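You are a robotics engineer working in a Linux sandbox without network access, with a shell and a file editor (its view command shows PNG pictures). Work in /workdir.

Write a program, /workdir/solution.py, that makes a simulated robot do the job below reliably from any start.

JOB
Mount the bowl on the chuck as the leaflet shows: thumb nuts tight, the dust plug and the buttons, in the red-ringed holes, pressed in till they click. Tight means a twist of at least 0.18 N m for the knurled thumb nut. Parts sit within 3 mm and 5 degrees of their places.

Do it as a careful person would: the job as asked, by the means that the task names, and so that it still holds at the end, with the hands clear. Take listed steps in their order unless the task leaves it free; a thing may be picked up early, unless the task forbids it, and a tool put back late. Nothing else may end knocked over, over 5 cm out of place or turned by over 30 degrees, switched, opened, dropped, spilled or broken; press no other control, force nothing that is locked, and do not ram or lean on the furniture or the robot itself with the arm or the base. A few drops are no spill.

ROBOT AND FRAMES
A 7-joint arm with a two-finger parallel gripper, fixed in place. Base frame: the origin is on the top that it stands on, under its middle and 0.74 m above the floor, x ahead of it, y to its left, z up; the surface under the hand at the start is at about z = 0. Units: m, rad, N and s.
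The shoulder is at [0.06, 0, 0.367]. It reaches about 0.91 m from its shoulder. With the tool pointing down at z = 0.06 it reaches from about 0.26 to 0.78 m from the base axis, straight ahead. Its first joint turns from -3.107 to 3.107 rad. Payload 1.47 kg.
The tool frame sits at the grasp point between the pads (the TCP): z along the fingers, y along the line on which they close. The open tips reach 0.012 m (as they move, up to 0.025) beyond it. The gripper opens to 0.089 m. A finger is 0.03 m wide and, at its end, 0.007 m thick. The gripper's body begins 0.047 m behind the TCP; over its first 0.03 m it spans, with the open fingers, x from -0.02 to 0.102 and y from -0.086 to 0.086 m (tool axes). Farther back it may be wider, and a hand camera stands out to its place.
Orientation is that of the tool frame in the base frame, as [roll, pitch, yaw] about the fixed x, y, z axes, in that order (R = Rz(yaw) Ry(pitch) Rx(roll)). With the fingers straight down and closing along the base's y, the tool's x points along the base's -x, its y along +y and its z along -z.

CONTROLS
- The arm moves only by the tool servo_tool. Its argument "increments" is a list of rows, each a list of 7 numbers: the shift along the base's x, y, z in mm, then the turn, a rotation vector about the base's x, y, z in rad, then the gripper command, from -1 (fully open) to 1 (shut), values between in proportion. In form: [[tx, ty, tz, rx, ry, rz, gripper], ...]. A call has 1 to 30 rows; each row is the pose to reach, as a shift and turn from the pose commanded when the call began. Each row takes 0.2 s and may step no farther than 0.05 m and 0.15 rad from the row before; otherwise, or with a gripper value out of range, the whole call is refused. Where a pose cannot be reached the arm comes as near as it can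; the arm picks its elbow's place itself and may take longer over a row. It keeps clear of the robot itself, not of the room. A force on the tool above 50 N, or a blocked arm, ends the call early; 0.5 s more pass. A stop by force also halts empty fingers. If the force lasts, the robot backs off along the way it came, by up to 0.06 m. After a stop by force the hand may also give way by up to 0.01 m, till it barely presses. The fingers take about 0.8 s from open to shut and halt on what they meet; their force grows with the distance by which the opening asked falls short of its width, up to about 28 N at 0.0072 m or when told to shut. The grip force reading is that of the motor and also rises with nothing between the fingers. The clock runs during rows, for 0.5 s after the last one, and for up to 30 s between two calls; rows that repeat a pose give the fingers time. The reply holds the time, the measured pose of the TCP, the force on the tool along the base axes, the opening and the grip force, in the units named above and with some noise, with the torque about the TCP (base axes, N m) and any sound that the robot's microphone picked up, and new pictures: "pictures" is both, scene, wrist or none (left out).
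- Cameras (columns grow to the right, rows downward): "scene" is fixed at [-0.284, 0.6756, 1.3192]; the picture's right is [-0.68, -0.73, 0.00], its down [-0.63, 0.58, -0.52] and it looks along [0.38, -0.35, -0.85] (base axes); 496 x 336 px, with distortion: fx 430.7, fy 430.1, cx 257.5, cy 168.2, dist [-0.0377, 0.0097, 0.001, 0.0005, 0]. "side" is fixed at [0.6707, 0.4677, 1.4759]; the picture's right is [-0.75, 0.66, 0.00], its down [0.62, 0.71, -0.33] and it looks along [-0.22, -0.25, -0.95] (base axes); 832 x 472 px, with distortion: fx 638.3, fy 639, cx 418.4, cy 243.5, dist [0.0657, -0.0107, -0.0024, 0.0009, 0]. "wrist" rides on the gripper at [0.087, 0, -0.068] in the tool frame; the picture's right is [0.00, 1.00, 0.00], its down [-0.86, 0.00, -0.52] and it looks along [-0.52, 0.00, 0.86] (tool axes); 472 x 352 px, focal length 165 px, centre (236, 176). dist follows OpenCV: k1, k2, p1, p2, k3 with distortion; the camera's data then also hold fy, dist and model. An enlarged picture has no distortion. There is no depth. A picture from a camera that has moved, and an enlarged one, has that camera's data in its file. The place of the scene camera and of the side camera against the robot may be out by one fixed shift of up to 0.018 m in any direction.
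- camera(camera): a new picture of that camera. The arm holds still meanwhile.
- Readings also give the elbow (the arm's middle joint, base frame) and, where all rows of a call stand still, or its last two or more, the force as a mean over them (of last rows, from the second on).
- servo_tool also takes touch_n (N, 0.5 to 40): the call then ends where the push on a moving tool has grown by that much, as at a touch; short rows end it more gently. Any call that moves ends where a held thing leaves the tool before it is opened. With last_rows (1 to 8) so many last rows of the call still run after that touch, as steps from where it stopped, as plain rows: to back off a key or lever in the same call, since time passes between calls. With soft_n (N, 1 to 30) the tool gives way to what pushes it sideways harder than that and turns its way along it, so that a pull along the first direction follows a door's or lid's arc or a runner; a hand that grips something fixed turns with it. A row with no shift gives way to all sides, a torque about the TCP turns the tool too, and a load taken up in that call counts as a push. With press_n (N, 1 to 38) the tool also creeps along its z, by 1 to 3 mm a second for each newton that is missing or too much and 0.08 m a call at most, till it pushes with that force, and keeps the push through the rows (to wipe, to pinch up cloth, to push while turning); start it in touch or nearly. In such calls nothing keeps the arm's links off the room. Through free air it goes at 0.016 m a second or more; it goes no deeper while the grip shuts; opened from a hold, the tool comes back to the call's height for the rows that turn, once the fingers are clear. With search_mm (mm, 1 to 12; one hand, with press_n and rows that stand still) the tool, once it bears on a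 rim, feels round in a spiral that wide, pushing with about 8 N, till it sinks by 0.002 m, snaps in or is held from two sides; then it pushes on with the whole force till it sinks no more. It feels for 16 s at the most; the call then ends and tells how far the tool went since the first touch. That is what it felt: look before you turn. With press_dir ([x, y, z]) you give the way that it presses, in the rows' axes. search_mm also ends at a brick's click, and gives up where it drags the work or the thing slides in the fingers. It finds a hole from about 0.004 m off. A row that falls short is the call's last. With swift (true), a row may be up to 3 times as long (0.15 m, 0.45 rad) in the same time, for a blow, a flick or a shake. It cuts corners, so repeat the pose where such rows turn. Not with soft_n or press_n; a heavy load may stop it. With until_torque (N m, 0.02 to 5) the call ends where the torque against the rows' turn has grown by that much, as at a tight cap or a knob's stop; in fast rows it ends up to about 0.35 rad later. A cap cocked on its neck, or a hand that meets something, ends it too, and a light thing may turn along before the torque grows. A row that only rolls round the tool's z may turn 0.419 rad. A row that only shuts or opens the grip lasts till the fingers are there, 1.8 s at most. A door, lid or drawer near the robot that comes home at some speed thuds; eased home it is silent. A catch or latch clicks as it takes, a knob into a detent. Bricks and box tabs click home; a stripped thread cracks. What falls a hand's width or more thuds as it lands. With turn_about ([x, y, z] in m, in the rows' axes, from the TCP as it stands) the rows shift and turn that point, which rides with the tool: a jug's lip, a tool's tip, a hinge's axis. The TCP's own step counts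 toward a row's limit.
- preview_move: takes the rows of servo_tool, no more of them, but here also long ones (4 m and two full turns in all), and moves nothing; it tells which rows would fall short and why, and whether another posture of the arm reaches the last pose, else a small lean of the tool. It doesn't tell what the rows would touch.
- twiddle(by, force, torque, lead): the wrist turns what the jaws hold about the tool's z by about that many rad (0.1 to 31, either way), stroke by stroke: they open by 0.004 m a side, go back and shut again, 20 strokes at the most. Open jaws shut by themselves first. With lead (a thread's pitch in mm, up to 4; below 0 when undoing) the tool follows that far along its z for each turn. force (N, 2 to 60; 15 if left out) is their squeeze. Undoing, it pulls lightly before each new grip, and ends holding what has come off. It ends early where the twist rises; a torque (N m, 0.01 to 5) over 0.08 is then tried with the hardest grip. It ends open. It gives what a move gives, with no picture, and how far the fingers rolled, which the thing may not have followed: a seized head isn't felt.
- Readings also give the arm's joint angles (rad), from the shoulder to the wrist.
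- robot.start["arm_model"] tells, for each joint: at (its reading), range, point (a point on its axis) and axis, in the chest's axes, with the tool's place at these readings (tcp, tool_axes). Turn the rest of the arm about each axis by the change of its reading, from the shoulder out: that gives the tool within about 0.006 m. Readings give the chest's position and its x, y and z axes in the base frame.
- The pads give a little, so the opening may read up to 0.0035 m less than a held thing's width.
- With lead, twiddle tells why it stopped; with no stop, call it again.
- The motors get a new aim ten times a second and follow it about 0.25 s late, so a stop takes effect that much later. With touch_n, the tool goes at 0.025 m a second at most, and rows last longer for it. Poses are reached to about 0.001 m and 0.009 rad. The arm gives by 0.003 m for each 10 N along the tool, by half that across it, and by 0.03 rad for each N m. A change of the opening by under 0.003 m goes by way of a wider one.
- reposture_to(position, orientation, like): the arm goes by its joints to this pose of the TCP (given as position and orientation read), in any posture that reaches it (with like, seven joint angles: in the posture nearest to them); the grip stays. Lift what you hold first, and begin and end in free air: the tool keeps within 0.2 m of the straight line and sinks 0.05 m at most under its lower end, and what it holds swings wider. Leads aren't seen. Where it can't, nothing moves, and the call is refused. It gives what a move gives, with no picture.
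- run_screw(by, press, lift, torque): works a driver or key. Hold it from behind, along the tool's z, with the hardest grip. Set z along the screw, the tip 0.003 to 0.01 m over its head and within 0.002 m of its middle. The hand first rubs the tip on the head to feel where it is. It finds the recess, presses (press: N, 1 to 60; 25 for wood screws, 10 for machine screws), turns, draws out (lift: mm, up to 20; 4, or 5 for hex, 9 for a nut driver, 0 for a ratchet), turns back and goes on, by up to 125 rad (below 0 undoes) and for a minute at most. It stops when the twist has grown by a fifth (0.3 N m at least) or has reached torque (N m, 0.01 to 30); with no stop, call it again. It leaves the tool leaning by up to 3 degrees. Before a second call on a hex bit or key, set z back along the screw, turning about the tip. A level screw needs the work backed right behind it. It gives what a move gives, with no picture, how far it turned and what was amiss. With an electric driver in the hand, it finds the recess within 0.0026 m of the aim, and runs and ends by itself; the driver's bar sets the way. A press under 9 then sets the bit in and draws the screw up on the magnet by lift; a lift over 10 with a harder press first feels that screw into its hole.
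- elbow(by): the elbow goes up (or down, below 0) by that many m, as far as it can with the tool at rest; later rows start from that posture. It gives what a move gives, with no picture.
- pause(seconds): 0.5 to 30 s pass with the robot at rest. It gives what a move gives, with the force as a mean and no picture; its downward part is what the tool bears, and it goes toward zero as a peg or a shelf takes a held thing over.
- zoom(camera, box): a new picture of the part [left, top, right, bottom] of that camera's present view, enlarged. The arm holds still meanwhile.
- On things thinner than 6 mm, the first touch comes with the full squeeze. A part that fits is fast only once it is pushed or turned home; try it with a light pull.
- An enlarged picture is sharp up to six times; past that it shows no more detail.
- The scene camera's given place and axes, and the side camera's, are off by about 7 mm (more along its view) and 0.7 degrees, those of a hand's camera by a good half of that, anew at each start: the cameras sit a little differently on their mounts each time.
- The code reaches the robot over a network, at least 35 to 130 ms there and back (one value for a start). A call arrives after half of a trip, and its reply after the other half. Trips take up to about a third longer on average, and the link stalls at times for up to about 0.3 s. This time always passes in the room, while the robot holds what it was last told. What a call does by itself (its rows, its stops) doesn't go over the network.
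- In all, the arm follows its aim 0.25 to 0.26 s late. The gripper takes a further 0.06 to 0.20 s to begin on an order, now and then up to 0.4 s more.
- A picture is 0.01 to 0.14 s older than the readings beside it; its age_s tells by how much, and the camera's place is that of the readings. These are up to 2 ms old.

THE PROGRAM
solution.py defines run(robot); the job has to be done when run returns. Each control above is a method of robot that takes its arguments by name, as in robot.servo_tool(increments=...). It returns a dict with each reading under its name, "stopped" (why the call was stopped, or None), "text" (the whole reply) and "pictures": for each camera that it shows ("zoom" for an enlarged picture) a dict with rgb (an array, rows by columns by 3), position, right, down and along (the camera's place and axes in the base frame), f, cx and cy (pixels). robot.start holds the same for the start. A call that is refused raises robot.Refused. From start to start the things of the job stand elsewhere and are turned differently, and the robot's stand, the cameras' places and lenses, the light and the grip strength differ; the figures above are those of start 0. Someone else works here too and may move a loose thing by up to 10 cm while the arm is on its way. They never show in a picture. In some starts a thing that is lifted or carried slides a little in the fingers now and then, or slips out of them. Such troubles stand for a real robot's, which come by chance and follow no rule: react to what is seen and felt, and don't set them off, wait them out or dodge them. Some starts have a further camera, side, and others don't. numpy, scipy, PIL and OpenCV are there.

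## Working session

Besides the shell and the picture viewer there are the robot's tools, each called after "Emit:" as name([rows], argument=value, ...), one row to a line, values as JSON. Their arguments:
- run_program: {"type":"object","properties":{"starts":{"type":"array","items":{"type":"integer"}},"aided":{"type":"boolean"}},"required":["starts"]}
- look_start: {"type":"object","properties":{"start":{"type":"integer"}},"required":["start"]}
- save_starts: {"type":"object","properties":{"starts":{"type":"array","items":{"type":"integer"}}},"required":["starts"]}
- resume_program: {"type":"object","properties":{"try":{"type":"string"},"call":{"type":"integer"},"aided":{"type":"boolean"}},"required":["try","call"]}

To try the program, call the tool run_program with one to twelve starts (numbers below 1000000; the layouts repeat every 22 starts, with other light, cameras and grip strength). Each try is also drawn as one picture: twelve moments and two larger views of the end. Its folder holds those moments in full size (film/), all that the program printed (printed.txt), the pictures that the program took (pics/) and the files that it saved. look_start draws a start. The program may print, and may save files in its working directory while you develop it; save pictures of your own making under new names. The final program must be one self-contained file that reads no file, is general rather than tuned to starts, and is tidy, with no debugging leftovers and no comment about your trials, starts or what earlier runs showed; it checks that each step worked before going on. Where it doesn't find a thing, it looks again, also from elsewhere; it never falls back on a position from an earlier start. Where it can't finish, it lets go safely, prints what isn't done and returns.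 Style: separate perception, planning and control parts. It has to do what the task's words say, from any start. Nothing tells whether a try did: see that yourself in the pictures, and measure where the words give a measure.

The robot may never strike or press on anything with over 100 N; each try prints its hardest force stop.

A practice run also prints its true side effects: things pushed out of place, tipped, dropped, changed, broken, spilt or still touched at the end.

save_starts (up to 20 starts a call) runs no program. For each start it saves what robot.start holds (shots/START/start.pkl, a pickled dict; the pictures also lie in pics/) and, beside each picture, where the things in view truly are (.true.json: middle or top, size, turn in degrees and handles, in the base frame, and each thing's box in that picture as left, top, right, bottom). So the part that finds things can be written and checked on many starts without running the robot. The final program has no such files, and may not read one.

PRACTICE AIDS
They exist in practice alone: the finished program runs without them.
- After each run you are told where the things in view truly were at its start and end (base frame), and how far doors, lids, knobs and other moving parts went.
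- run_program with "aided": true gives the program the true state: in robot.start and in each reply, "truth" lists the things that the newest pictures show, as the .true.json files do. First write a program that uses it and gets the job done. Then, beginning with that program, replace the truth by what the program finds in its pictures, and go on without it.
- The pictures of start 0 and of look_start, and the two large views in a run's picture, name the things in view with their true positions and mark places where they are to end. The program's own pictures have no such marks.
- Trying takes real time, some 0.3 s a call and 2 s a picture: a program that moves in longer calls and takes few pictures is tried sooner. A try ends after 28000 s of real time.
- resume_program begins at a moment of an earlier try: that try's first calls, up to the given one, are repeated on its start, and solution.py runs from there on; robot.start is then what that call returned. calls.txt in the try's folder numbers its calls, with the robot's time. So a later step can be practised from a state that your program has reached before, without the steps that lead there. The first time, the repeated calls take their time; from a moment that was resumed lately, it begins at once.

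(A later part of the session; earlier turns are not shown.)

```bash
cd /workdir && cat src/a_shapes.py src/b_view.py
```

```text
"""Mount the bowl on the chuck as the leaflet shows.

The order of work is: dust plug, four jaws, four thumb nuts, eight buttons, bowl.
The file has four parts: shapes, perception, planning and control.
Poses are 4 x 4 matrices in the base frame; units are m, rad and N.
"""
import collections
import contextlib
import functools
import itertools
import re
from dataclasses import dataclass, replace

import cv2
import numpy as np
from scipy.optimize import least_squares
from scipy.spatial.transform import Rotation

# =============================================================================
# Shapes: poses, solids, and the measures of the robot and of the parts
# =============================================================================

UP = np.array([0.0, 0.0, 1.0])


def pose(position=(0, 0, 0), rotvec=(0, 0, 0)):
    matrix = np.eye(4)
    matrix[:3, :3] = Rotation.from_rotvec(np.array(rotvec, float)).as_matrix()
    matrix[:3, 3] = position
    return matrix


def shift(x=0.0, y=0.0, z=0.0):
    return pose((x, y, z))


def spin(angle):
    return pose(rotvec=(0, 0, angle))


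def pitch(angle):
    return pose(rotvec=(0, angle, 0))


def apply(matrix, points):
    return np.asarray(points, float) @ matrix[:3, :3].T + matrix[:3, 3]


def wrap(angle):
    return (angle + np.pi) % (2 * np.pi) - np.pi


def polar(radius, angle):
    return np.stack([radius * np.cos(angle), radius * np.sin(angle)], -1)


def bearing(vector):
    return np.arctan2(vector[1], vector[0])


def pose_gap(start, goal):
    """Shift and rotation vector, in base axes, that lead from one pose to another."""
    turn = Rotation.from_matrix(goal[:3, :3] @ start[:3, :3].T).as_rotvec()
    return goal[:3, 3] - start[:3, 3], turn


def tool_down(heading, tilt=0.0):
    """Fingers down with the camera's side at `heading`; `tilt` swings the tips that way."""
    return spin(heading) @ pitch(-tilt) @ np.diag([1.0, -1.0, -1.0, 1.0])


def lathe(*profile):
    """Points on the circles of a turned shape, given as (radius, z) pairs."""
    angles = np.linspace(0, 2 * np.pi, 32, endpoint=False)
    return np.vstack([np.c_[polar(radius, angles), np.full(32, z)] for radius, z in profile])


def prism(corners, height):
    return np.array([(x, y, z) for x, y in corners for z in (0, height)])


class Solid:
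    """A box (three half sizes) or a cylinder along its z (radius and half length)."""

    def __init__(self, frame, half):
        self.frame, self.half = frame, np.array(half, float)
        self.inverse = np.linalg.inv(frame)
        self.top = frame[2, 3] + np.abs(frame[2, :3]) @ (half if len(half) == 3 else (half[0], *half))

    def distance(self, points):
        x, y, z = np.abs(self.inverse[:3, :3] @ np.reshape(points, (-1, 3)).T + self.inverse[:3, 3:])
        local = (x, y, z) if len(self.half) == 3 else (np.sqrt(x * x + y * y), z)
        beyond = np.array(local) - self.half[:, None]
        distance = np.sqrt((np.maximum(beyond, 0) ** 2).sum(0)) + np.minimum(beyond.max(0), 0)
        return distance.reshape(np.shape(points)[:-1])

    def outline(self):
        """Points whose convex hull is the solid, close enough together to be clipped."""
        if len(self.half) == 2:
            heights = np.linspace(-self.half[1], self.half[1], int(self.half[1] / 0.02) + 2)
            return apply(self.frame, lathe(*[(self.half[0], z) for z in heights]))
        ticks = [np.linspace(-half, half, int(half / 0.02) + 2) for half in self.half]
        return apply(self.frame, list(itertools.product(*ticks)))


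def box(frame, low, high):
    low, high = np.array(low), np.array(high)
    return Solid(frame @ shift(*(low + high) / 2), (high - low) / 2)


def cylinder(frame, radius, bottom, top):
    return Solid(frame @ shift(z=(bottom + top) / 2), (radius, (top - bottom) / 2))


# The robot.
ARM_FOOT = np.array([0.06, 0.0])
FULL_OPENING = 0.0889
PAD_HALF_WIDTH = 0.015
CAMERA_ON_TOOL = np.array([0.087, 0.0, -0.068])
PINCH = shift(z=0.018)
STAND = [
    box(shift(), (-0.137, -0.131, 0.06), (0.136, 0.216, 0.10)),
    cylinder(shift(), 0.125, 0.0, 0.06),
    cylinder(shift(*ARM_FOOT), 0.064, 0.10, 0.13),
    cylinder(shift(*ARM_FOOT), 0.052, 0.10, 0.28),
    cylinder(shift(-0.105, 0.18), 0.04, 0.10, 0.13),
    cylinder(shift(-0.105, 0.18), 0.023, 0.10, 0.82),
    cylinder(shift(-0.095, 0.18), 0.07, 0.80, 0.93),
]
# Balls that cover the arm when it points straight up: link, x, y, z, radius.
ARM_BALLS = np.array([
    (0, 0.06, 0, 0.30, 0.05), (0, 0.06, 0, 0.367, 0.056),
    (1, 0.06, 0.08, 0.367, 0.055), (1, 0.06, 0.08, 0.43, 0.05), (1, 0.06, 0.06, 0.485, 0.05),
    (1, 0.06, 0.01, 0.52, 0.05), (1, 0.06, 0, 0.57, 0.047),
    (2, 0.075, 0.01, 0.61, 0.05), (2, 0.1125, 0.025, 0.66, 0.052),
    (3, 0.1125, -0.075, 0.66, 0.056), (3, 0.08, -0.08, 0.71, 0.052),
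    (3, 0.045, -0.055, 0.755, 0.05), (3, 0.035, 0, 0.785, 0.045), (3, 0.035, 0, 0.83, 0.043),
    (4, 0.035, -0.01, 0.875, 0.04), (4, 0.035, -0.04, 0.915, 0.035),
    (4, 0.035, -0.055, 0.96, 0.035), (4, 0.035, -0.04, 1.0, 0.047),
    (5, 0.035, 0.02, 1.0, 0.05), (5, -0.041, 0, 0.99, 0.05), (5, -0.041, 0, 1.05, 0.047),
    (6, -0.041, 0, 1.09, 0.045),
])


def tip_reach(opening):
    """How far the fingertips stand beyond the TCP at this opening."""
    return 0.055 * np.sqrt(1 - ((opening - 0.018) / 0.11) ** 2) - 0.0299


def hand_balls(opening):
    """Balls (x, y, z, radius) that cover the gripper and its camera, in the tool frame."""
    tip, balls = tip_reach(opening), []
    for side in (-1, 1):
        for back, thick in ((0, 0.007), (0.008, 0.007), (0.016, 0.012), (0.026, 0.013), (0.038, 0.014)):
            for x, y in itertools.product(np.linspace(-PAD_HALF_WIDTH, PAD_HALF_WIDTH, 4), (0, thick)):
                balls.append((x, side * (opening / 2 + y), tip - back, 0))
        balls += [(0, side * y, z, radius) for y, z, radius in (
            (opening / 2 + 0.014, tip - 0.048, 0.015), (opening / 2 + 0.028, tip - 0.064, 0.016),
            (0.39 * opening + 0.043, -0.033 - 0.43 * opening, 0.013), (opening / 4 + 0.034, tip / 2 - 0.075, 0.017),
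            (0.012, -0.067, 0.024), (0.03, -0.067, 0.024), (0.021, -0.10, 0.036), (0.014, -0.135, 0.041),
            (0.046, -0.167, 0.012))]
        balls += [(x, side * y, z, radius) for x, y, z, radius in (
            (-0.016, 0.043, -0.052, 0.008), (0.016, 0.043, -0.052, 0.008),
            (-0.051, 0.013, -0.087, 0.007), (-0.051, 0.013, -0.115, 0.007), (-0.038, 0.005, -0.10, 0.02),
            (0.075, 0.011, -0.066, 0.014), (0.094, 0.011, -0.08, 0.014), (0.085, 0.011, -0.095, 0.014))]
    balls.append((0.055, 0, -0.11, 0.022))
    return np.array(balls)


def hand_pieces(opening):
    """Convex sets of points that cover what the hand camera sees of the gripper."""
    balls, cube = hand_balls(opening), np.array(list(itertools.product((-1, 1), repeat=3)))
    corners = balls[:, None, :3] + np.maximum(0.85 * balls[:, None, 3:], 0.0015) * cube
    fingers = [corners[(balls[:, 3] == 0) & (side * balls[:, 1] > 0)].reshape(-1, 3) for side in (-1, 1)]
    return fingers + list(corners[(balls[:, 3] > 0) & (balls[:, 0] == 0)])


# The chuck, about its middle on the table, with x along a slide.
BOARD_RADIUS, BOARD_TOP = 0.125, 0.016
SCREW_CIRCLE, SCREW_HEAD = 0.110, 0.004
CHUCK_FACE, SLIDE_TOP, JAW_TOP = 0.080, 0.088, 0.098
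PIN_AT, STUD_AT, STUD_TOP = 0.024, 0.046, 0.110


def chuck_solids(frame):
    """The chuck without any of the loose parts."""
    solids = [cylinder(frame, BOARD_RADIUS, 0, BOARD_TOP), cylinder(frame, 0.058, 0, CHUCK_FACE)]
    for quarter in range(4):
        slide = frame @ spin(quarter * np.pi / 2)
        solids += [box(slide, (0.017, -0.011, 0.07), (0.063, 0.011, SLIDE_TOP)),
                   cylinder(slide @ shift(STUD_AT), 0.004, SLIDE_TOP, STUD_TOP),
                   cylinder(slide @ shift(0.108), 0.011, 0, SLIDE_TOP)]
    return solids


LEAFLET_WIDTH = 0.45


def leaflet_solids(frame):
    """The tent card; its frame lies in the middle of the front foot, with x leading into it."""
    half = LEAFLET_WIDTH / 2 + 0.01
    return [box(frame @ pitch(0.55), (0, -half, 0), (0.06, half, 0.32)),
            box(frame, (0.11, -half, 0), (0.22, half, 0.17))]


@dataclass(eq=False)
class Kind:
    """A sort of loose thing. Its frame has z up as it is to be mounted, and z = 0 at its foot."""

    name: str
    count: int
    surface: str
    pieces: list                  # convex sets of points
    width: float = 0.0            # between the fingers
    tips_at: float = 0.0          # height of the fingertips in the grasp
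    leans: tuple = (0.0,)         # tilts of the tool with which it can be mounted
    is_round: bool = True
    topples: bool = False
    taper: float = 0.0            # slope of its side
    clicks: bool = False
    lead_in: float = 0.0          # how far over its seat it first meets the chuck

    @property
    def height(self):
        return max(piece[:, 2].max() for piece in self.pieces)

    @property
    def radius(self):
        return max(np.linalg.norm(piece[:, :2], axis=1).max() for piece in self.pieces)

    @property
    def waist(self):
        """The height of the middle of its body."""
        return self.pieces[-1][:, 2].mean()

    def rest(self, stance):
        """Its pose over the spot where it rests; lying, its top points along x."""
        if stance == "upright":
            return shift()
        if stance == "inverted":
            return shift(z=self.height) @ pitch(np.pi)
        lying = pitch(np.pi / 2 - self.taper) @ shift(z=-self.waist)
        return shift(z=-apply(lying, self.pieces[-1])[:, 2].min()) @ lying

    def solids(self, frame):
        if self.is_round:
            return [cylinder(frame, piece[:, 0].max(), piece[:, 2].min(), piece[:, 2].max())
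                    for piece in self.pieces]
        return [box(frame, piece.min(0), piece.max(0)) for piece in self.pieces]


# A jaw's frame lies at the middle of its outline, with x from the tongue outward.
JAW_AT = 0.069
JAW_HOLES = np.r_[[(PIN_AT, 0), (STUD_AT, 0)],
                  [polar(radius, side * np.pi / 8) for radius in (0.0895, 0.0735, 0.1055) for side in (-1, 1)]]
JAW_HOLES = np.c_[JAW_HOLES - (JAW_AT, 0), np.full(8, 0.010)]
RED_HOLES = JAW_HOLES[2:4]
JAW_TONGUE = np.array([(0.016, -0.011), (0.02, -0.015), (0.06, -0.015), (0.06, 0.015), (0.02, 0.015), (0.016, 0.011)])
JAW_PLATE = np.r_[[(0.06, 0.0436), (0.06, -0.0436)], polar(0.122, np.radians(np.arange(-36, 37, 9)))]

PLUG_STEM, BUTTON_PIN, BUTTON_CAP, THREAD_PITCH = 0.012, 0.009, 0.0037, 0.0015
HOLE_RADIUS, RING_RADIUS, NUT_BORE, NUT_FOOT = 0.0033, 0.00625, 0.0036, 0.007
LEANS = (0.0, 0.2, -0.2, 0.35, -0.35, 0.5)
PLUG = Kind("dust plug", 1, "red",
            [lathe((0.0075, 0), (0.0088, 0.002), (0.0088, 0.012)), lathe((0.0125, 0.012), (0.0125, 0.040))],
            width=0.025, tips_at=0.025, leans=LEANS, topples=True, clicks=True, lead_in=PLUG_STEM)
JAW = Kind("jaw", 4, "steel",
           [prism(JAW_TONGUE - (JAW_AT, 0), 0.010), prism(JAW_PLATE - (JAW_AT, 0), 0.010)],
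           width=0.030, tips_at=0.002, leans=LEANS[:5], is_round=False, lead_in=STUD_TOP - SLIDE_TOP)
NUT = Kind("thumb nut", 4, "brass",
           [lathe((NUT_FOOT, 0), (0.0127, 0.0055)), lathe((0.0127, 0.0055), (0.0127, 0.017), (0.012, 0.018))],
           width=0.026, tips_at=0.007, topples=True, lead_in=STUD_TOP - JAW_TOP)
BUTTON = Kind("button", 8, "black",
              [lathe((0.002, 0), (0.003, 0.001), (0.003, 0.009)),
               lathe((0.0086, 0.009), (0.0088, 0.012), (0.0095, 0.0265), (0.008, 0.029))],
              width=0.0185, tips_at=0.0135, leans=LEANS, topples=True, taper=0.05, clicks=True, lead_in=BUTTON_PIN)
BOWL = Kind("bowl", 1, "cherry",
            [lathe((0.078, 0), (0.0772, 0.015), (0.0705, 0.03)), lathe((0.0705, 0.03), (0.055, 0.046)),
             lathe((0.055, 0.046), (0.025, 0.059)), lathe((0.025, 0.059), (0.025, 0.070))],
            width=0.050, tips_at=0.0605, leans=LEANS, lead_in=0.02)
PEG_BOARD = Kind("peg board", 1, "wood",
                 [prism(itertools.product((-0.128, 0.128), (-0.048, 0.048)), 0.018)], is_round=False)
PARTS = (PLUG, JAW, NUT, BUTTON, BOWL)
KINDS = (*PARTS, PEG_BOARD)


@dataclass(eq=False)
class Thing:
    """A loose thing as last seen: the spot where it rests, and how."""

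    kind: Kind
    spot: np.ndarray
    stance: str = "upright"
    blur: float = 1.0             # size of a pixel at the thing, in the picture that placed it
    askew: bool = False           # leaning on its cone
    perched: bool = False         # it fell onto something else, and only its middle is known
    failures: int = 0
    moves: int = 0                # how often it was put elsewhere without being turned

    @property
    def frame(self):
        return self.spot @ self.kind.rest(self.stance)

    @property
    def heading(self):
        return bearing(self.spot[:, 0])

    @property
    def middle(self):
        return apply(self.frame, (0, 0, self.kind.height / 2))

    def may_be(self, sighting):
        leeway = 0.04 if self.perched else max(0.018, 0.7 * self.kind.radius)
        return sighting.kind is self.kind and np.linalg.norm(sighting.spot[:2, 3] - self.spot[:2, 3]) < leeway

    def adopt(self, sighting):
        self.spot, self.stance, self.blur, self.askew = sighting.spot, sighting.stance, sighting.blur, sighting.askew

    def pieces(self):
        return [apply(self.frame, piece) for piece in self.kind.pieces]

    def solids(self):
        return self.kind.solids(self.frame)

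    def covers(self, point):
        """Whether the point lies within its outline, as seen from above."""
        hulls = [cv2.convexHull(piece[:, :2].astype(np.float32)) for piece in self.pieces()]
        return any(cv2.pointPolygonTest(hull, point[:2].tolist(), False) > 0 for hull in hulls)


def seats_on(chuck):
    """Every part where it belongs on the chuck, in the leaflet's order."""
    slides = [chuck @ spin(quarter * np.pi / 2) for quarter in range(4)]
    jaws = [slide @ shift(JAW_AT, 0, SLIDE_TOP) for slide in slides]
    return ([Thing(PLUG, chuck @ shift(z=CHUCK_FACE - PLUG_STEM))]
            + [Thing(JAW, jaw) for jaw in jaws]
            + [Thing(NUT, slide @ shift(STUD_AT, 0, JAW_TOP)) for slide in slides]
            + [Thing(BUTTON, jaw @ shift(*hole - BUTTON_PIN * UP)) for jaw in jaws for hole in RED_HOLES]
            + [Thing(BOWL, chuck @ shift(z=JAW_TOP))])


# =============================================================================
# Perception: pictures, the table, the chuck and the loose parts
# =============================================================================

PURPLE = np.array([0.13, 0.09])  # log(red / green) and log(blue / green) of the table in white light
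GLARE = 212                      # pixel value from which on a colour is washed out


class View:
    """One picture with its camera, and its colours as they would be in white light.

    `like` is an earlier view by the same camera, which tells its colour cast and brightness.
    Pixel coordinates count from the picture's corner, not from the first pixel's middle."""

    def __init__(self, picture, like=None):
        rgb = np.asarray(picture["rgb"], np.uint8)
        self.focal = np.array([picture["f"], picture.get("fy", picture["f"])], float)
        self.centre = np.array([picture["cx"], picture["cy"]], float)
        if picture.get("dist") is not None:
            lens = np.diag([*self.focal, 1])
            lens[:2, 2] = self.centre - 0.5
            rgb = cv2.undistort(rgb, lens, np.array(picture["dist"], float))
        axes = np.array([picture["right"], picture["down"], picture["along"]], float).T
        self.given = pose(picture["position"], Rotation.from_matrix(axes).as_rotvec())
        self.frame = self.given
        self.rgb = rgb
        self.size = np.array(rgb.shape[1::-1])
        logs = np.log(cv2.GaussianBlur(rgb.astype(np.float32), (0, 0), 1.0) + 4)
        tint, light = logs[..., [0, 2]] - logs[..., 1:2], logs.mean(2)
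        if like is None:
            purple = (tint.sum(2) > 0.14) & (np.abs(tint - PURPLE).max(2) < 0.2) & (light > 3.6)
            self.cast, self.level = np.median(tint[purple], 0) - PURPLE if purple.any() else np.zeros(2), 4.4
        else:
            self.cast, self.level = like.cast, like.level
        red, blue = np.moveaxis(tint - self.cast.astype(np.float32), -1, 0)
        purplish = red + 0.5 * blue > 0.085
        self.table = purplish & (blue > -0.1) & (red > 0.05) & (red < 0.36)
        if self.table.mean() > 0.1:
            self.level = np.median(light[self.table])
        self.light = light - self.level
        self.lit_table = self.table & (self.light > -0.8)
        grey = ~purplish & (blue > -0.27) & (red > -0.12)
        yellow, brass = (blue < -0.33) & (red < 0.3 - 0.6 * blue), red < -0.36 * blue
        self.surfaces = {
            "black": grey & (self.light < -0.28),
            "steel": grey & (self.light > -0.28),
            "red": (red > 0.5) & ~yellow,
            "brass": yellow & brass | (rgb[..., :2].min(2) > GLARE),
            "wood": yellow & ~brass & (red < 0.4),
            "cherry": yellow & ~brass & (red > 0.37),
        }
        self.red = red
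        self.unmistakable = {"black": self.light < np.where(grey, -0.55, -1.1), "brass": yellow & brass,
                             "red": self.surfaces["red"]}
        self.hand = []
        self.behind_hand = self.hidden = np.zeros(light.shape, bool)

    def place(self, frame):
        """Sets the camera's pose, and masks the pixels that the hand or the robot's stand may cover."""
        self.frame = frame
        self.behind_hand = self.silhouette(self.hand)
        self.hidden = self.behind_hand | self.silhouette([solid.outline() for solid in STAND])
        return self

    def likeness(self, surface):
        """How much each pixel looks like the surface, from 0 to 1. In the shade, brass looks like wood."""
        shaded = self.surfaces["wood"] | self.surfaces["cherry"] if surface == "brass" else False
        return np.maximum(self.surfaces[surface], 0.8 * shaded)

    @property
    def position(self):
        return self.frame[:3, 3]

    def project(self, points, frame=None):
        frame = self.frame if frame is None else frame
        local = (np.asarray(points, float) - frame[:3, 3]) @ frame[:3, :3]
        return self.centre + self.focal * local[..., :2] / np.maximum(local[..., 2:], 1e-3)

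    def rays(self, pixels):
        flat = (np.asarray(pixels, float) - self.centre) / self.focal
        return flat @ self.frame[:3, :2].T + self.frame[:3, 2]

    def on_level(self, pixels, height):
        """Where the pixels' rays meet the level plane at this height."""
        rays = self.rays(pixels)
        return self.position + rays * (height - self.position[2]) / np.minimum(rays[..., 2:], -1e-6)

    def sight(self, points):
        """The directions in which the camera sees the points."""
        return (points - self.position) / np.linalg.norm(points - self.position, axis=-1, keepdims=True)

    def depth(self, points):
        return (points - self.position) @ self.frame[:3, 2]

    def pixel_size(self, point):
        """The width of a pixel at this point."""
        return self.depth(point) / self.focal[0]

    def shows(self, point, border=0.0):
        pixel = self.project(point)
        return self.depth(point) > 0.02 and (pixel > border).all() and (pixel < self.size - border).all()

    def silhouette(self, pieces):
        """The mask of pixels that these convex sets of points cover."""
        outlines = [self.project(piece[self.depth(piece) > 0.015]) - 0.5 for piece in pieces]
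        return fill(self.table.shape, outlines) > 0.5

    def sample(self, image, points, outside=0.0):
        """The image's values where a two-dimensional array of points shows."""
        pixels = np.clip(self.project(points) - 0.5, -1e4, 1e4).astype(np.float32)
        return cv2.remap(image.astype(np.float32), pixels, None, cv2.INTER_LINEAR, borderValue=outside)


def fill(shape, outlines):
    """A picture that is 1 within the convex hulls of the given sets of pixels, else 0."""
    canvas = np.zeros(shape, np.uint8)
    for outline in outlines:
        if len(outline) > 2:
            hull = cv2.convexHull(np.round(np.clip(outline, -2e4, 2e4) * 16).astype(np.int32))
            cv2.fillConvexPoly(canvas, hull, 1, cv2.LINE_8, 4)
    return canvas.astype(np.float32)


def peak_offset(scores, row, column):
    """The fraction of a cell, as (columns, rows), by which the scores' true peak lies off this cell."""
    around = np.pad(scores, 1, "reflect")[row:row + 3, column:column + 3]
    return np.array([(a - c) / (2 * (a - 2 * b + c) - 1e-9) for a, b, c in (around[1], around[:, 1])])


def level_grid(frame, half, step):
    """A square array of points in the frame's xy plane; rows follow y, columns x."""
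    ticks = np.arange(-round(half / step), round(half / step) + 1) * step
    x, y = np.meshgrid(ticks, ticks)
    return apply(frame, np.stack([x, y, np.zeros_like(x)], -1))


def blobs(mask, least=1):
    """The connected parts of a mask that have at least so many pixels."""
    count, labels, stats, _ = cv2.connectedComponentsWithStats(mask.astype(np.uint8))
    return [labels == label for label in range(1, count) if stats[label, cv2.CC_STAT_AREA] >= least]


def opened(mask, size):
    kernel = cv2.getStructuringElement(cv2.MORPH_ELLIPSE, (size, size))
    return cv2.morphologyEx(mask.astype(np.uint8), cv2.MORPH_OPEN, kernel) > 0


def widened(mask, pixels):
    return cv2.dilate(mask.astype(np.uint8), np.ones((2 * pixels + 1, 2 * pixels + 1))) > 0


class TableMap:
    """Where the pictures have shown the bare table top, and the outline that this gives."""

    STEP = 0.005

    def __init__(self, views):
        self.points = level_grid(shift(0.2, 0), 1.0, self.STEP)
        self.bare = np.zeros(self.points.shape[:2], bool)
        for view in views:
            self.note(view)
        patches = self.points[np.any(blobs(self.bare, 400), 0)][:, :2].astype(np.float32)
        self.outline = cv2.boxPoints(cv2.minAreaRect(patches)).astype(float)

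    def note(self, view):
        self.bare |= opened(view.sample(view.table, self.points) > 0.5, 5)

    def edges(self):
        """The outline's sides as (outward normal, offset)."""
        sides = []
        for first, second in zip(self.outline, np.roll(self.outline, 1, 0)):
            normal = (first + second) / 2 - self.outline.mean(0)
            normal /= np.linalg.norm(normal)
            sides.append((normal, normal @ first))
        return sides

    def walls(self):
        """The sides that must not be crossed: all but the one at which the robot stands."""
        return sorted(self.edges(), key=lambda side: side[1] - side[0] @ ARM_FOOT)[1:]

    def inside(self, points):
        """How far within the outline the points lie."""
        return np.min([offset - np.asarray(points)[..., :2] @ normal for normal, offset in self.edges()], 0)
```

```bash
cd /workdir && cat src/b_view2.py
```

```text
def spots(view, image, frame, radius, leeway, least=0.6, bore=0.0):
    """Round spots, or rings with a bore, in which the image is higher than around them, in the frame's xy plane.

    Gives (likeness, middle) of those within the leeway of the frame's origin, the best first."""
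    step, margin = radius / 8, 13
    points = level_grid(frame, leeway + margin * step, step)
    ticks = np.arange(-margin, margin + 1)
    outward = np.hypot(*np.meshgrid(ticks, ticks))
    disc = np.clip((9 - outward) / 2, 0, 1) - np.clip((bore / step + 1 - outward) / 2, 0, 1) * (bore > 0)
    likeness = cv2.matchTemplate(view.sample(image, points), disc.astype(np.float32), cv2.TM_CCOEFF_NORMED)
    shown = view.sample(~view.behind_hand, points) > 0.99
    shown = cv2.erode(shown.astype(np.uint8), np.ones((19, 19)))[margin:-margin, margin:-margin] > 0
    peaks = (likeness == cv2.dilate(likeness, np.ones((9, 9)))) & (likeness > least) & shown
    found = []
    for row, column in np.argwhere(peaks[1:-1, 1:-1]) + 1:
        offset = peak_offset(likeness, row, column) * step
        found.append((likeness[row, column], points[row + margin, column + margin] + frame[:3, :2] @ offset))
    return sorted(found, key=lambda spot: -spot[0])


def find_chuck(views, table):
    """The rough middle of the chuck's round wooden board, or None."""
    points = table.points + BOARD_TOP * UP
    seen = np.sum([view.sample(~view.hidden, points) for view in views], 0)
    wood = np.sum([view.sample(view.surfaces["wood"], points) for view in views], 0)
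    wood = wood / np.maximum(seen, 1) * (table.inside(points) > 0)
    radius = np.linalg.norm(level_grid(shift(), 0.16, table.STEP), axis=-1)
    board, around = (radius > 0.07) & (radius < 0.12), (radius > 0.13) & (radius < 0.15)
    score = cv2.filter2D(wood, -1, board / board.sum() - around / around.sum())
    return points[np.unravel_index(score.argmax(), score.shape)][:2] if score.max() > 0.55 else None


def calibrate(views, middle):
    """Fits the chuck's pose and the hand camera's seat to the screw heads on the chuck's board.

    Gives the chuck's frame (x along a slide) and the correction of the camera, or None."""
    sightings = []
    for view in views:
        metal = view.rgb[..., 2].astype(float) - view.rgb[..., 0]
        for _, point in spots(view, metal, shift(*middle, BOARD_TOP), SCREW_HEAD, 0.13, 0.7):
            if abs(np.linalg.norm(point[:2] - middle) - SCREW_CIRCLE) < 0.016:
                sightings.append((view, view.project(point), bearing(point[:2] - middle)))
    if len(sightings) < 10:
        return None
    angles = np.array([angle for *_, angle in sightings])
    first = np.angle(np.exp(4j * angles).sum()) / 4
    quarters = np.round((angles - first) / (np.pi / 2)) * np.pi / 2

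    def misfit(values):
        seat = pose(values[:3], values[3:6])
        heads = np.c_[values[6:8] + polar(SCREW_CIRCLE, values[9] + quarters), np.full(len(angles), values[8])]
        errors = [view.project(head, view.given @ seat) - pixel for (view, pixel, _), head in zip(sightings, heads)]
        return np.r_[np.ravel(errors), values[:6] * 10, (values[8] - BOARD_TOP) * 100]

    fit = least_squares(misfit, [0, 0, 0, 0, 0, 0, *middle, BOARD_TOP, first], loss="cauchy", f_scale=0.5,
                        x_scale=0.001)
    errors = np.linalg.norm(fit.fun[:2 * len(angles)].reshape(-1, 2), axis=1)
    if (errors < 0.8).sum() < 10:
        return None
    return shift(*fit.x[6:8]) @ spin(fit.x[9] - np.pi / 4), pose(fit.x[:3], fit.x[3:6])


def find_leaflet(views, table):
    """The frame of the leaflet's front foot, or None: paper that hides the table, with bare table round it."""
    paper = np.any([view.sample(view.surfaces["steel"] & ~view.hidden, table.points) > 0.5 for view in views], 0)
    on_table = table.inside(table.points) > 0
    evidence = np.where(table.bare, -1.0, np.where(paper, 1.0, 0.5) * on_table).astype(np.float32)
    grid, best = level_grid(shift(), 0.28, table.STEP), (0.6, None)
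    for heading in np.radians(np.arange(0, 360, 2)):
        depth, across, _ = np.moveaxis(np.abs(apply(spin(-heading) @ shift(*-polar(0.08, heading)), grid)), -1, 0)
        front = apply(spin(-heading), grid)[..., 0] < 0.08
        card = (depth < 0.08) & (across < LEAFLET_WIDTH / 2 - 0.005)
        around = (depth < 0.1) & (across < LEAFLET_WIDTH / 2 + 0.015) & front & ~card
        score = cv2.filter2D(evidence, -1, 0.7 * card / card.sum() - 0.3 * around / around.sum())
        score[(table.points[..., :2] - ARM_FOOT) @ polar(1, heading) < 0.3] = -1
        if score.max() > best[0]:
            best = score.max(), shift(*table.points[np.unravel_index(score.argmax(), score.shape)]) @ spin(heading)
    return best[1]


Fit = collections.namedtuple("Fit", "thing area match")


def fit_silhouette(views, guess, stance, headings, leeway, step):
    """Fits a thing's outline to the views, trying each heading at all places near the guess.

    The fit's match is 1 where all that the outline covers has the thing's colour, and -1 on the bare table;
    its area is the match times the outline's area."""
    kind = guess.kind
    centre = guess.spot[:3, 3] + UP * min(kind.height, 0.03) / 2
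    half = np.hypot(kind.radius, kind.height / 2) + 0.7 * kind.height
    points = level_grid(shift(*centre), half + leeway, step)
    size, fits = 2 * round(half / step) + 1, []
    maps = [view.sample((view.likeness(kind.surface) - view.lit_table) * ~view.hidden, points) for view in views]
    for heading in headings:
        trial = Thing(kind, shift(*guess.spot[:3, 3]) @ spin(heading), stance)
        shadows = [fill((size, size), [(view.on_level(view.project(piece), centre[2]) - centre)[:, :2] / step
                                       + size // 2 for piece in trial.pieces()]) for view in views]
        score = sum(cv2.matchTemplate(weights, shadow, cv2.TM_CCORR) for weights, shadow in zip(maps, shadows))
        score = cv2.GaussianBlur(score, (0, 0), 1.0)
        row, column = np.unravel_index(score.argmax(), score.shape)
        offset = (column, row) + peak_offset(score, row, column) - (len(score) - 1) / 2
        trial.spot = shift(*offset * step) @ trial.spot
        fits.append(Fit(trial, score.max() * step ** 2, score.max() / sum(shadow.sum() for shadow in shadows)))
    return max(fits, key=lambda fit: fit.area)


def measure(views, guess, leeway, fine=True):
    """Finds the place and the stance of a thing near the guess; gives a Thing and its match."""
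    kind, step = guess.kind, guess.kind.radius / 25
    circle = np.radians(np.arange(0, 360, 10))
    fits = [fit_silhouette(views, guess, "upright", [0] if kind.is_round else circle, leeway, step)]
    if kind.topples:
        lying = fit_silhouette(views, guess, "lying", circle[::2], leeway, step)
        fits += [lying, fit_silhouette(views, lying.thing, "lying", [lying.thing.heading + np.pi], 0.005, step)]
        if kind is not NUT:
            fits.append(fit_silhouette(views, guess, "inverted", [0], leeway, step))

    def refined(fit):
        for spread in (0.17, 0.04) if fine else (0.09,):
            thing = fit.thing
            turns = np.zeros(1) if kind.is_round and thing.stance != "lying" else np.linspace(-spread, spread, 7)
            fit = fit_silhouette(views, thing, thing.stance, thing.heading + turns, 6 * step,
                                 min(step / 2, 0.0005) if fine else step)
        return fit

    most = max(fit.area for fit in fits)
    rivals = [refined(fit) for fit in fits if fit.area >= most - 0.1 * abs(most)]
    thing, _, match = max(rivals, key=lambda fit: fit.area)
    if kind is NUT and thing.stance == "upright" and fine:
        top = thing.spot @ shift(z=NUT.height)
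        bores = [(view, bore) for view in views for _, bore in spots(view, -view.light, top, NUT_BORE, 0.009, 0.6)[:1]]
        thing.askew = any(np.linalg.norm(bore - top[:3, 3]) > 0.0032 for _, bore in bores)
        if not thing.askew and any(shows_cone(view, bore) for view, bore in bores):
            thing, _, match = refined(Fit(replace(thing, stance="inverted"), 0, 0))
    thing.blur = min(view.pixel_size(thing.middle) for view in views)
    return thing, match


def shows_cone(view, bore):
    """Whether a standing nut has its cone up: the flat round its bore then ends early, in an edge or at the table."""
    def around(radius, angles):
        return bore + np.c_[polar(radius, angles), np.zeros(len(angles))]

    circle, behind = np.radians(np.arange(0, 360, 10)), bearing(bore - view.position) + np.linspace(-0.5, 0.5, 9)
    inner, outer = view.sample(view.light, [around(NUT_FOOT - 0.001, circle), around(NUT_FOOT + 0.001, circle)])
    return np.median(np.abs(inner - outer)) > 0.18 or view.sample(view.table, [around(0.011, behind)]).mean() > 0.3


def detect(view, table, masked):
    """The loose things that a view shows on the table, outside the masked pixels."""
    things = []
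    for kind in KINDS:
        mask = view.surfaces[kind.surface]
        if kind is BUTTON:
            mask = mask | view.surfaces["steel"]
        mask = opened(mask & ~masked, 3)
        count, labels, stats, centres = cv2.connectedComponentsWithStats(mask.astype(np.uint8))
        for label in range(1, count):
            area, pixel = stats[label, cv2.CC_STAT_AREA], centres[label] + 0.5
            point = view.on_level(pixel, kind.height / 2)
            if area < 12 or table.inside(point) < 0.005 or not 0.3 < area / disc_area(view, point, kind) < 4:
                continue
            thing = Thing(kind, shift(*point[:2]), blur=view.pixel_size(point))
            expected, blob = view.silhouette(thing.pieces()).sum(), labels == label
            rim = widened(blob, 4) & ~widened(blob, 2)
            if not (0.4 if kind.topples else 0.6) < area / expected < 2.2 or view.table[rim].mean() < 0.35:
                continue
            if kind is BUTTON and np.median(view.light[blob]) > -0.2:
                continue
            if not view.shows(point, min(0.8 * kind.radius, 0.03) / thing.blur):
                continue
            if not kind.topples:
                thing, match = measure([view], thing, 0.04, fine=False)
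                if match < 0.62:
                    continue
            things.append(thing)
    return things


def disc_area(view, point, kind):
    return np.pi * (0.8 * kind.radius / view.pixel_size(point)) ** 2


def find_perched(views, kind, scene, frame, reach, without=None):
    """A small part that lies on top of other things within reach of the frame's origin, or None.

    It is the free place, close over some solid, that has the part's colour in the views that can see it."""
    step = 0.004
    cells = level_grid(shift(*frame[:2, 3]), reach + 0.03, step) + np.arange(0, 0.145, step)[:, None, None, None] * UP
    alike = [thing for thing in scene.things + scene.mounted if thing.kind is kind and thing is not without]

    def room_to(solids):
        near = [solid for solid in solids if solid.distance(cells[::6, ::6, ::6]).min() < 0.02]
        return np.min([solid.distance(cells) for solid in near] + [np.ones(cells.shape[:-1])], 0)

    room = room_to(scene.solids(without))
    room_to_alike = room_to(solid for thing in alike for solid in thing.solids())
    supported = np.any([np.roll(room, levels, 0) < 0.002 for levels in range(2, 6)], 0)
    room = np.minimum(room, room_to(STAND))
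    within = (np.linalg.norm(cells[..., :2] - frame[:2, 3], axis=-1) < reach) & (cells[..., 2] > 0.018)
    points = cells[supported & within & (room > 0.007) & (room_to_alike > 0.008)]
    if not len(points):
        return None

    def meets(blocked, directions, distances):
        passed = points + distances[:, None, None] * directions
        indices = np.round((passed - cells[0, 0, 0]) / step).astype(int)[..., ::-1]
        indices = np.clip(indices + 1, 0, np.array(room.shape) + 1)
        return np.pad(blocked, 1)[tuple(np.moveaxis(indices, -1, 0))].any(0)

    ayes, noes = np.zeros((2, len(points)))
    for view in views:
        sights = view.sight(points)
        size = max(3, round(0.012 / view.pixel_size(points.mean(0))))
        coloured = cv2.blur(view.unmistakable[kind.surface].astype(np.float32), (size, size))
        colour = view.sample(coloured, points[None])[0]
        seen = view.sample(~(view.hidden if kind is BUTTON else view.behind_hand), points[None])[0] > 0.99
        seen &= ~meets(room < 0.002, -sights, np.arange(0.006, 0.2, 0.006))
        ayes += seen * (colour > 0.5) * colour * ~meets(room_to_alike < 0.005, sights, np.arange(0, 0.12, 0.008))
        noes += seen * np.maximum(1 - colour / 0.5, 0)
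    scores = ayes - 2 * noes
    if scores.max() < 2.4:
        return None
    best = points[(scores > 0.8 * scores.max()) & (np.linalg.norm(points - points[scores.argmax()], axis=1) < 0.02)]
    return Thing(kind, shift(*best.mean(0) - kind.waist * UP), blur=0.0, perched=True)


def red_rings(view, jaw, leeway):
    """The middles of the red rings that show on a jaw with about this frame."""
    redness = np.clip(view.red, 0.1, 0.6)
    rings = []
    for hole in RED_HOLES:
        found = spots(view, redness, jaw @ shift(*hole), RING_RADIUS, leeway, bore=HOLE_RADIUS + 0.0005)
        rings.append(found[0][1] if found else None)
    return rings


def shows_mounted(view, seat):
    """Whether the view shows a round part on its seat. A button is known by the steel cap in its top."""
    if seat.kind is BUTTON:
        return bool(spots(view, view.light, seat.frame @ shift(z=BUTTON.height), BUTTON_CAP, 0.005, 0.7))
    fit = fit_silhouette([view], seat, "upright", [0], 0.008, seat.kind.radius / 40)
    return fit.match > 0.7 and np.linalg.norm(fit.thing.middle - seat.middle) < 0.003


class Scene:
    """What is known of the table and of all that stands on it."""

    def __init__(self, table, fixed):
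        self.table, self.fixed = table, fixed
        self.things, self.mounted = [], []
        self.mistakes = []        # sightings that a closer look did not bear out

    def solids(self, without=None):
        others = [thing for thing in self.things + self.mounted if thing is not without]
        return self.fixed + [solid for thing in others for solid in thing.solids()]

    def loose(self, kind):
        return [thing for thing in self.things if thing.kind is kind]

    def note(self, view):
        """Forgets the things whose place the view shows bare, and adds those that it shows."""
        self.table.note(view)
        self.things = [thing for thing in self.things if bare_share(view, thing) < 0.7]
        known = self.fixed + [solid for thing in self.mounted for solid in thing.solids()]
        masked = widened(view.hidden, 2) | view.silhouette([solid.outline() for solid in known])
        for new in detect(view, self.table, masked):
            same = [thing for thing in self.things if thing.may_be(new)]
            if not same:
                new.failures = sum(mistake.may_be(new) for mistake in self.mistakes)
                self.things.append(new)
            elif new.blur < same[0].blur:
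                same[0].adopt(new)
        self.things = [thing for thing in self.things if not self.is_covered(thing)]

    def flat_things(self):
        return self.loose(PEG_BOARD) + self.loose(JAW)

    def may_be_perched(self, thing):
        """Whether a small part that seems to stand on the table may lie on the edge of a flat thing."""
        return thing.kind.topples and any(
            solid.distance(thing.middle) < 0.03 for flat in self.flat_things() for solid in flat.solids())

    def is_covered(self, thing):
        """Whether a small part cannot stand on the table where it seems to: it is glare, or it lies on top."""
        return thing.kind.topples and not thing.perched and any(
            flat.covers(thing.middle) for flat in self.flat_things())

    def unseen(self):
        """A mask over the table's map: places not seen bare, with no known thing on them."""
        points = self.table.points
        mask = ~self.table.bare & (self.table.inside(points) > 0.01)
        mask &= np.linalg.norm(points[..., :2] - ARM_FOOT, axis=-1) < 0.92
        for solid in self.solids() + STAND:
            mask[mask] = solid.distance(points[mask]) > 0.012
        return opened(mask, 3)


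def bare_share(view, thing):
    """How much of the thing's outline shows the bare table; 0 if the view can't tell."""
    if not view.shows(thing.middle, 5) or view.pixel_size(thing.middle) > thing.kind.radius / 4:
        return 0.0
    outline = view.silhouette(thing.pieces())
    return (view.lit_table & outline & ~view.hidden).sum() / max(outline.sum(), 1)


def slid(tool, amounts):
    """The motion of a part that slides between the pads: along the tool's x and z, and about its y."""
    return tool @ shift(amounts[0], 0, amounts[1]) @ PINCH @ pitch(amounts[2]) @ np.linalg.inv(tool @ PINCH)


def jaw_in_hand(view, tool, frame):
    """The frame of a held jaw, fitted to its red rings and the holes in its tongue; None if they don't show."""
    for sag in (0, 0.15, -0.15, 0.3, -0.3, 0.45, -0.45, 0.6, -0.6, 0.8, -0.8):
        guess = slid(tool, (0, 0, sag)) @ frame
        marks = list(zip(RED_HOLES, red_rings(view, guess, 0.012)))
        for hole in JAW_HOLES[:2]:
            found = spots(view, -view.light, guess @ shift(*hole), HOLE_RADIUS, 0.008, 0.7)
            marks += [(hole, point) for _, point in found[:1]]
        marks = [(hole, view.project(point)) for hole, point in marks if point is not None]
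        if len(marks) < 2:
            continue
        holes, pixels = map(np.array, zip(*marks))

        def misfit(amounts):
            errors = view.project(apply(slid(tool, amounts) @ frame, holes)) - pixels
            return np.r_[errors.ravel() * view.pixel_size(tool[:3, 3]), amounts * (0.3, 0.2, 0.003)]

        fit = least_squares(misfit, (0, 0, sag), x_scale=(0.001, 0.001, 0.02))
        if np.abs(fit.fun[:-3]).max() < 0.002:
            return slid(tool, fit.x) @ frame
    return None
```

```bash
cd /workdir && sed -n 1,330p src/e_job.py
```

```text
class Handler:
    """Looks for parts, takes them and puts them down."""

    SURVEY_HEIGHT = 0.34

    def __init__(self, robot):
        self.arm = Arm(robot)
        self.eye = Eye(robot, self.arm)
        self.start_views = [View(picture) for picture in robot.start["pictures"].values()]
        self.scene = Scene(TableMap(self.start_views), [cylinder(shift(), 1.5, 0, 0.27)])
        self.planner = Planner(self.arm.chain, self.scene)
        self.chuck = None
        self.hold = None          # on the part in the fingers
        self.taken = None         # that part as it last stood, till it is let go where it was meant to be

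    # Getting about

    def travel(self, ways):
        """Goes to the beginning of the best way that can be got to and followed, and gives that way, or None."""
        arm, tried, blocked = self.arm, [], []
        for way in ways:
            if len(tried) == 8 or len(blocked) == 2:
                break
            if (any(Router.length(way.posture, posture) < 0.15 for posture in tried)
                    or any(np.abs(way.poses[0] - tool).max() < 0.4 for tool in blocked)):
                continue
            tried.append(way.posture)
            opening = min(arm.asked_opening, way.opening)
            balls = self.hold.balls() if self.hold else hand_balls(opening)
            route = self.planner.route(arm.posture, way.posture, balls)
            if not route:
                continue
            arm.open_to(opening)
            if not self.follow(route):
                blocked.append(way.poses[0])
                continue
            if not self.hold:
                arm.open_to(way.opening)
            if len(way.poses) == 1 or arm.can_pass(way.poses[1:]):
                return way
            self.planner.spoilt.append(way.goal)
        return None

    def follow(self, route):
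        """Passes the postures of a route; tells whether it could. Where the hand meets something, it goes back."""
        for posture in route:
            last = self.arm.posture
            arrived = self.arm.swing(posture)
            self.check_grip()
            if self.arm.force > 8:
                self.arm.swing(last)
                return False
            if not arrived:
                return False
        return True

    def check_grip(self):
        if self.hold and not self.arm.holds(self.hold.width):
            raise Setback(f"the {self.hold.kind.name} is not in the fingers")

    def go_to(self, tool):
        """Brings the open hand to a pose in free air; tells whether it could."""
        ways = self.planner.followable([Way(tool[None], 0)], self.arm.posture, hand_balls(FULL_OPENING))
        return self.travel(ways) is not None

    def face(self, point, distance, **wishes):
        """Brings the camera to where it sees a point; tells whether it could."""
        return self.travel(self.planner.viewpoints(point, distance, self.arm.posture, **wishes)) is not None

    # Looking

    def survey(self, side=-1):
        """Sweeps the camera round over the table; gives the views."""
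        views = []
        for azimuth in np.radians(np.arange(-125, 150, 25)):
            point = ARM_FOOT + polar(0.36, azimuth)
            tool = shift(*point, self.SURVEY_HEIGHT) @ tool_down(azimuth + side * np.pi / 2, 0.15)
            if self.scene.table.inside(point) > -0.03 and self.go_to(tool):
                views += self.eye.halves()
        return views

    def learn_scene(self):
        """Finds the table, the leaflet, the chuck and the loose things; gives the chuck's frame."""
        self.arm.rise_to(self.SURVEY_HEIGHT + 0.01, step=0.03)
        views = []
        for side in (-1, 1):
            views += self.survey(side)
            table = self.scene.table = TableMap(views)
            for view in self.start_views:
                table.note(view)
            middle, leaflet = find_chuck(views, table), find_leaflet(views, table)
            if middle is None or leaflet is None:
                continue
            self.scene.fixed = leaflet_solids(leaflet) + [cylinder(shift(*middle), BOARD_RADIUS, 0, STUD_TOP)]
            views += self.circle(np.r_[middle, BOARD_TOP])
            fit = calibrate(views, middle)
            if fit is not None:
                chuck, self.eye.seat = fit
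                views = [self.eye.corrected(view) for view in views]
                self.scene.table = TableMap(views)
                self.scene.fixed = leaflet_solids(leaflet) + chuck_solids(chuck)
                for view in views:
                    self.scene.note(view)
                return chuck
        raise Stuck("the chuck or the leaflet was not found")

    def circle(self, middle):
        """Views of the chuck with the hand turned many ways."""
        views, outward = [], bearing(middle[:2] - ARM_FOOT)
        for turn, tilt, ray, distance in ((-2.2, 0, 0.15, 0.3), (-1.1, 0.35, 0.15, 0.27), (0, 0, 0.15, 0.28),
                                          (1.1, -0.2, 0.15, 0.3), (2.2, 0.2, 0.15, 0.3), (2.8, 0, 0.15, 0.25)):
            if self.go_to(aimed_at(middle, outward + turn, tilt, ray, distance)):
                views.append(self.eye.close_up(middle, 0.16))
        return views

    def look_round(self, spot):
        point = np.r_[spot[:2], 0.01]
        if self.face(point, 0.28):
            self.scene.note(self.eye.close_up(point, 0.2))

    def look_at_unseen(self):
        """Looks at the patches of the table that have not been seen bare, one at each step."""
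        points, looked = self.scene.table.points, np.zeros_like(self.scene.table.bare)
        for _ in range(12):
            depth = cv2.distanceTransform((self.scene.unseen() & ~looked).astype(np.uint8), cv2.DIST_L2, 3)
            if not depth.any():
                return
            point = points[np.unravel_index(depth.argmax(), depth.shape)]
            looked |= np.linalg.norm(points - point, axis=-1) < 0.07
            yield self.look_round(point)

    def views_of(self, point, radius, without=None):
        """Pictures of a place, each from another side, for as long as they are asked for."""
        sights = []
        for _ in range(3):
            if self.face(point, 0.12 + radius, without=without, unlike=sights):
                view = self.eye.close_up(point, radius)
                sights.append(view.sight(point))
                yield view

    def look_on_top(self, kind, frame, height, reach=0.13, instead=None):
        """Looks for a part that fell onto what stands at the frame; at the chuck, also under the jaws.

        What it finds may take the place of an earlier sighting."""
        views = list(self.views_of(apply(frame, (0, 0, height)), reach + 0.02, instead))
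        for angle in np.radians(np.arange(22.5, 360, 45)) if frame is self.chuck else ():
            point = apply(frame, (*polar(0.09, angle), 0.035))
            if self.face(point, 0.24, like=frame[:3, :3] @ (*polar(-0.8, angle), -0.6)):
                views.append(self.eye.close_up(point, 0.11))
        found = find_perched(views, kind, self.scene, frame, reach, instead)
        if found:
            found.failures = instead.failures if instead else 0
            self.scene.things = [thing for thing in self.scene.things if thing is not instead] + [found]
        else:
            for view in views:
                self.scene.note(view)

    def looks_for(self, kind, trail):
        """Looks in ever less likely places for a part, first along the trail on which it was lost."""
        yield from map(self.look_round, trail) if len(trail) else self.look_at_unseen()
        for side in (1, -1):
            self.scene.table.bare[:] = False
            for view in self.survey(side):
                self.scene.note(view)
            yield
            yield from self.look_at_unseen()
            if kind.topples:
                yield self.look_on_top(kind, self.chuck, 0.125)
                yield from (self.look_on_top(kind, flat.spot, 0.03) for flat in self.scene.flat_things())

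    def search(self, kind, trail=()):
        """Looks for one more part of a kind; tells whether there is one."""
        known = len(self.scene.loose(kind))
        return any(len(self.scene.loose(kind)) > known for _ in self.looks_for(kind, trail))

    def inspect(self, thing):
        """Looks at a part and its neighbours from two sides, and notes just how they stand."""
        if thing.perched:
            return
        kind, middle, wide, close = thing.kind, thing.middle, [], []
        for _ in range(2):
            sights = [view.sight(middle) for view in close]
            if not self.face(middle, 0.17 + 0.8 * kind.radius, without=thing, unlike=sights):
                break
            wide.append(self.eye.close_up(middle, 0.13 + 0.5 * kind.radius))
            self.scene.note(wide[-1])
            if thing not in self.scene.things:
                raise Setback(f"the {kind.name} is not where it was")
            close.append(self.eye.close_up(thing.middle, 0.035 + kind.radius))
        if not close:
            raise Setback(f"the {kind.name} cannot be looked at")
        found, match = measure(close, thing, 0.015)
        if match < (0.4 if kind.topples else 0.7):
            self.scene.things.remove(thing)
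            self.scene.mistakes.append(thing)
            raise Setback(f"what was taken for a {kind.name} is none")
        thing.adopt(found)
        for other in self.scene.things:
            is_near = np.linalg.norm(other.middle - thing.middle) < 0.1 + other.kind.radius
            if other is not thing and other.blur > 0.0005 and is_near:
                found, match = measure(wide, other, 0.012, fine=False)
                if match > (0.4 if other.kind.topples else 0.62):
                    other.adopt(found)

    # Taking and leaving

    def take(self, thing, seat):
        """Takes an inspected part, for its seat or to put it down in a better way."""
        if thing.askew and thing.failures < 3:
            raise NoHold(f"the {thing.kind.name} stands askew")
        arm, ways = self.arm, self.planner.take(thing, seat, self.arm.posture)
        can_leave = functools.cache(lambda hold: bool(self.planner.put_down(thing, hold, arm.posture)))
        way = self.travel(way for way in ways if way.hold.ends == "seated" or can_leave(way.hold))
        if way is None:
            raise NoHold(f"the {thing.kind.name} cannot be reached")
        hover, near, goal, aside, away = way.poses
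        if not thing.perched and bare_share(self.eye.close_up(thing.middle, 0.035 + thing.kind.radius), thing) > 0.3:
            raise Setback(f"the {thing.kind.name} is not where it was")
        arrived = arm.move(near, touch_n=5) and arm.move(goal, 0.005, touch_n=4)
        if not (arrived or thing.perched and np.linalg.norm(pose_gap(arm.tool, goal)[0]) < 0.007):
            arm.move(near, 0.01)
            arm.move(hover)
            self.planner.spoilt.append(goal)
            raise (NoHold if thing.failures % 2 else Setback)(f"the fingers could not get round the {thing.kind.name}")
        arm.shut()
        self.scene.things.remove(thing)
        miss = np.linalg.inv(goal) @ arm.tool
        miss[1, 3] = 0            # the fingers centre the part between them
        self.hold, self.taken = replace(way.hold, tool=way.hold.tool @ miss), thing
        if not (self.comes_loose() if thing.perched else arm.holds(way.hold.width)):
            self.let_go(way.opening)
        arm.move(aside, 0.005)
        arm.move(away, 0.012)
        if self.hold is None:
            self.planner.spoilt.append(goal)
            raise Setback(f"the fingers did not close on the {thing.kind.name} as they should")
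        self.check_grip()

    def comes_loose(self):
        """Tries with a light pull whether the fingers have shut on something loose."""
        grasp = self.arm.aim
        if self.still_holds() and not self.arm.move(shift(z=0.006) @ grasp, 0.001, touch_n=6):
            self.arm.move(grasp, 0.002)
            return False
        return self.still_holds()

    def jaw_has_slid(self):
        """Looks at a held jaw, and notes how it sits in the fingers if that has changed.

        The other parts hang straight, and how far they sank is felt when they land."""
        if self.hold.kind is not JAW or self.hold.hangs:
            return False
        tool = self.arm.tool
        frame = tool @ np.linalg.inv(self.hold.tool)
        found = jaw_in_hand(self.eye.close_up(frame[:3, 3], 1.1 * JAW.radius + 0.012), tool, frame)
        if found is None:
            self.hold = replace(self.hold, hangs=True)
            self.arm.rise_to(0.22)
            return True
        move, turn = pose_gap(frame, found)
        if np.linalg.norm(move) < 0.0012 and np.linalg.norm(turn) < 0.035:
            return False
        self.hold = replace(self.hold, tool=np.linalg.inv(found) @ tool)
        return True

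    def carry(self, plan):
        """Carries the held part to the beginning of the best of the planned ways; gives that way, or None."""
        self.jaw_has_slid()
        for _ in range(4):
            way = self.travel(plan())
            if way is None or not self.jaw_has_slid():
                break
        return way

    def put_down(self):
        """Puts the held part on a free spot of the table; gives it as it should then stand."""
        arm, thing = self.arm, self.taken
        if self.hold.ends == "seated":
            self.hold = replace(self.hold, ends="upright")
        way = self.carry(lambda: self.planner.put_down(thing, self.hold, arm.posture))
        if way is None:
            raise Stuck(f"there is no way to put the {thing.kind.name} down")
        _, near, goal, aside, away = way.poses
        if self.hold.hangs:
            self.lay_flat(way)
        elif arm.move(near, touch_n=4) and arm.move(shift(z=0.006) @ goal, 0.005, touch_n=3):
            arm.move(shift(z=-0.005) @ goal, 0.0005, touch_n=1.5)
        self.check_grip()
        self.let_go(way.opening)
        moves = thing.moves + (way.thing.stance == thing.stance)
        placed = replace(way.thing, blur=0.002, failures=thing.failures, moves=moves)
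        self.scene.things.append(placed)
        self.taken = None
        arm.move(aside, 0.008)
        arm.move(away)
        return placed

    def lay_flat(self, way):
        """Stands a hanging jaw on its far end and lowers the held end in an arc, so that its top comes up."""
        overhang = 1.05 * way.thing.frame[:3, :3] @ self.hold.overhang()
        for angle in np.radians([0, 20, 40, 60, 75, 90]):
            offset = overhang * (1 - np.sin(angle)) + np.linalg.norm(overhang) * np.cos(angle) * UP
            self.arm.move(shift(*offset) @ way.goal, 0.005, touch_n=8)

    def let_go(self, opening):
        self.arm.open_to(opening)
        self.hold = None

    def make_room(self, thing):
        """Pushes a part toward more room, or else takes away the part next to it."""
        arm = self.arm
        way = self.travel(self.planner.shoves(thing, arm.posture))
        if way is not None:
            _, near, start, end, aside, away = way.poses
            if arm.move(near, touch_n=5) and arm.move(start, 0.005, touch_n=3):
                arm.move(end, 0.003, touch_n=8)
            arm.move(shift(*pose_gap(end, aside)[0]) @ arm.aim, 0.008)
            arm.rise_to(away[2, 3])
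            return
        gaps = {other: np.linalg.norm(other.middle - thing.middle) - other.kind.radius - thing.kind.radius
                for other in self.scene.things if other is not thing and other.kind is not PEG_BOARD}
        other = min(gaps, key=lambda other: gaps[other] + 0.02 * other.failures, default=None)
        if other is not None and gaps[other] < 0.06:
            other.failures += 1
            self.inspect(other)
            self.take(other, None)
            self.put_down()
```

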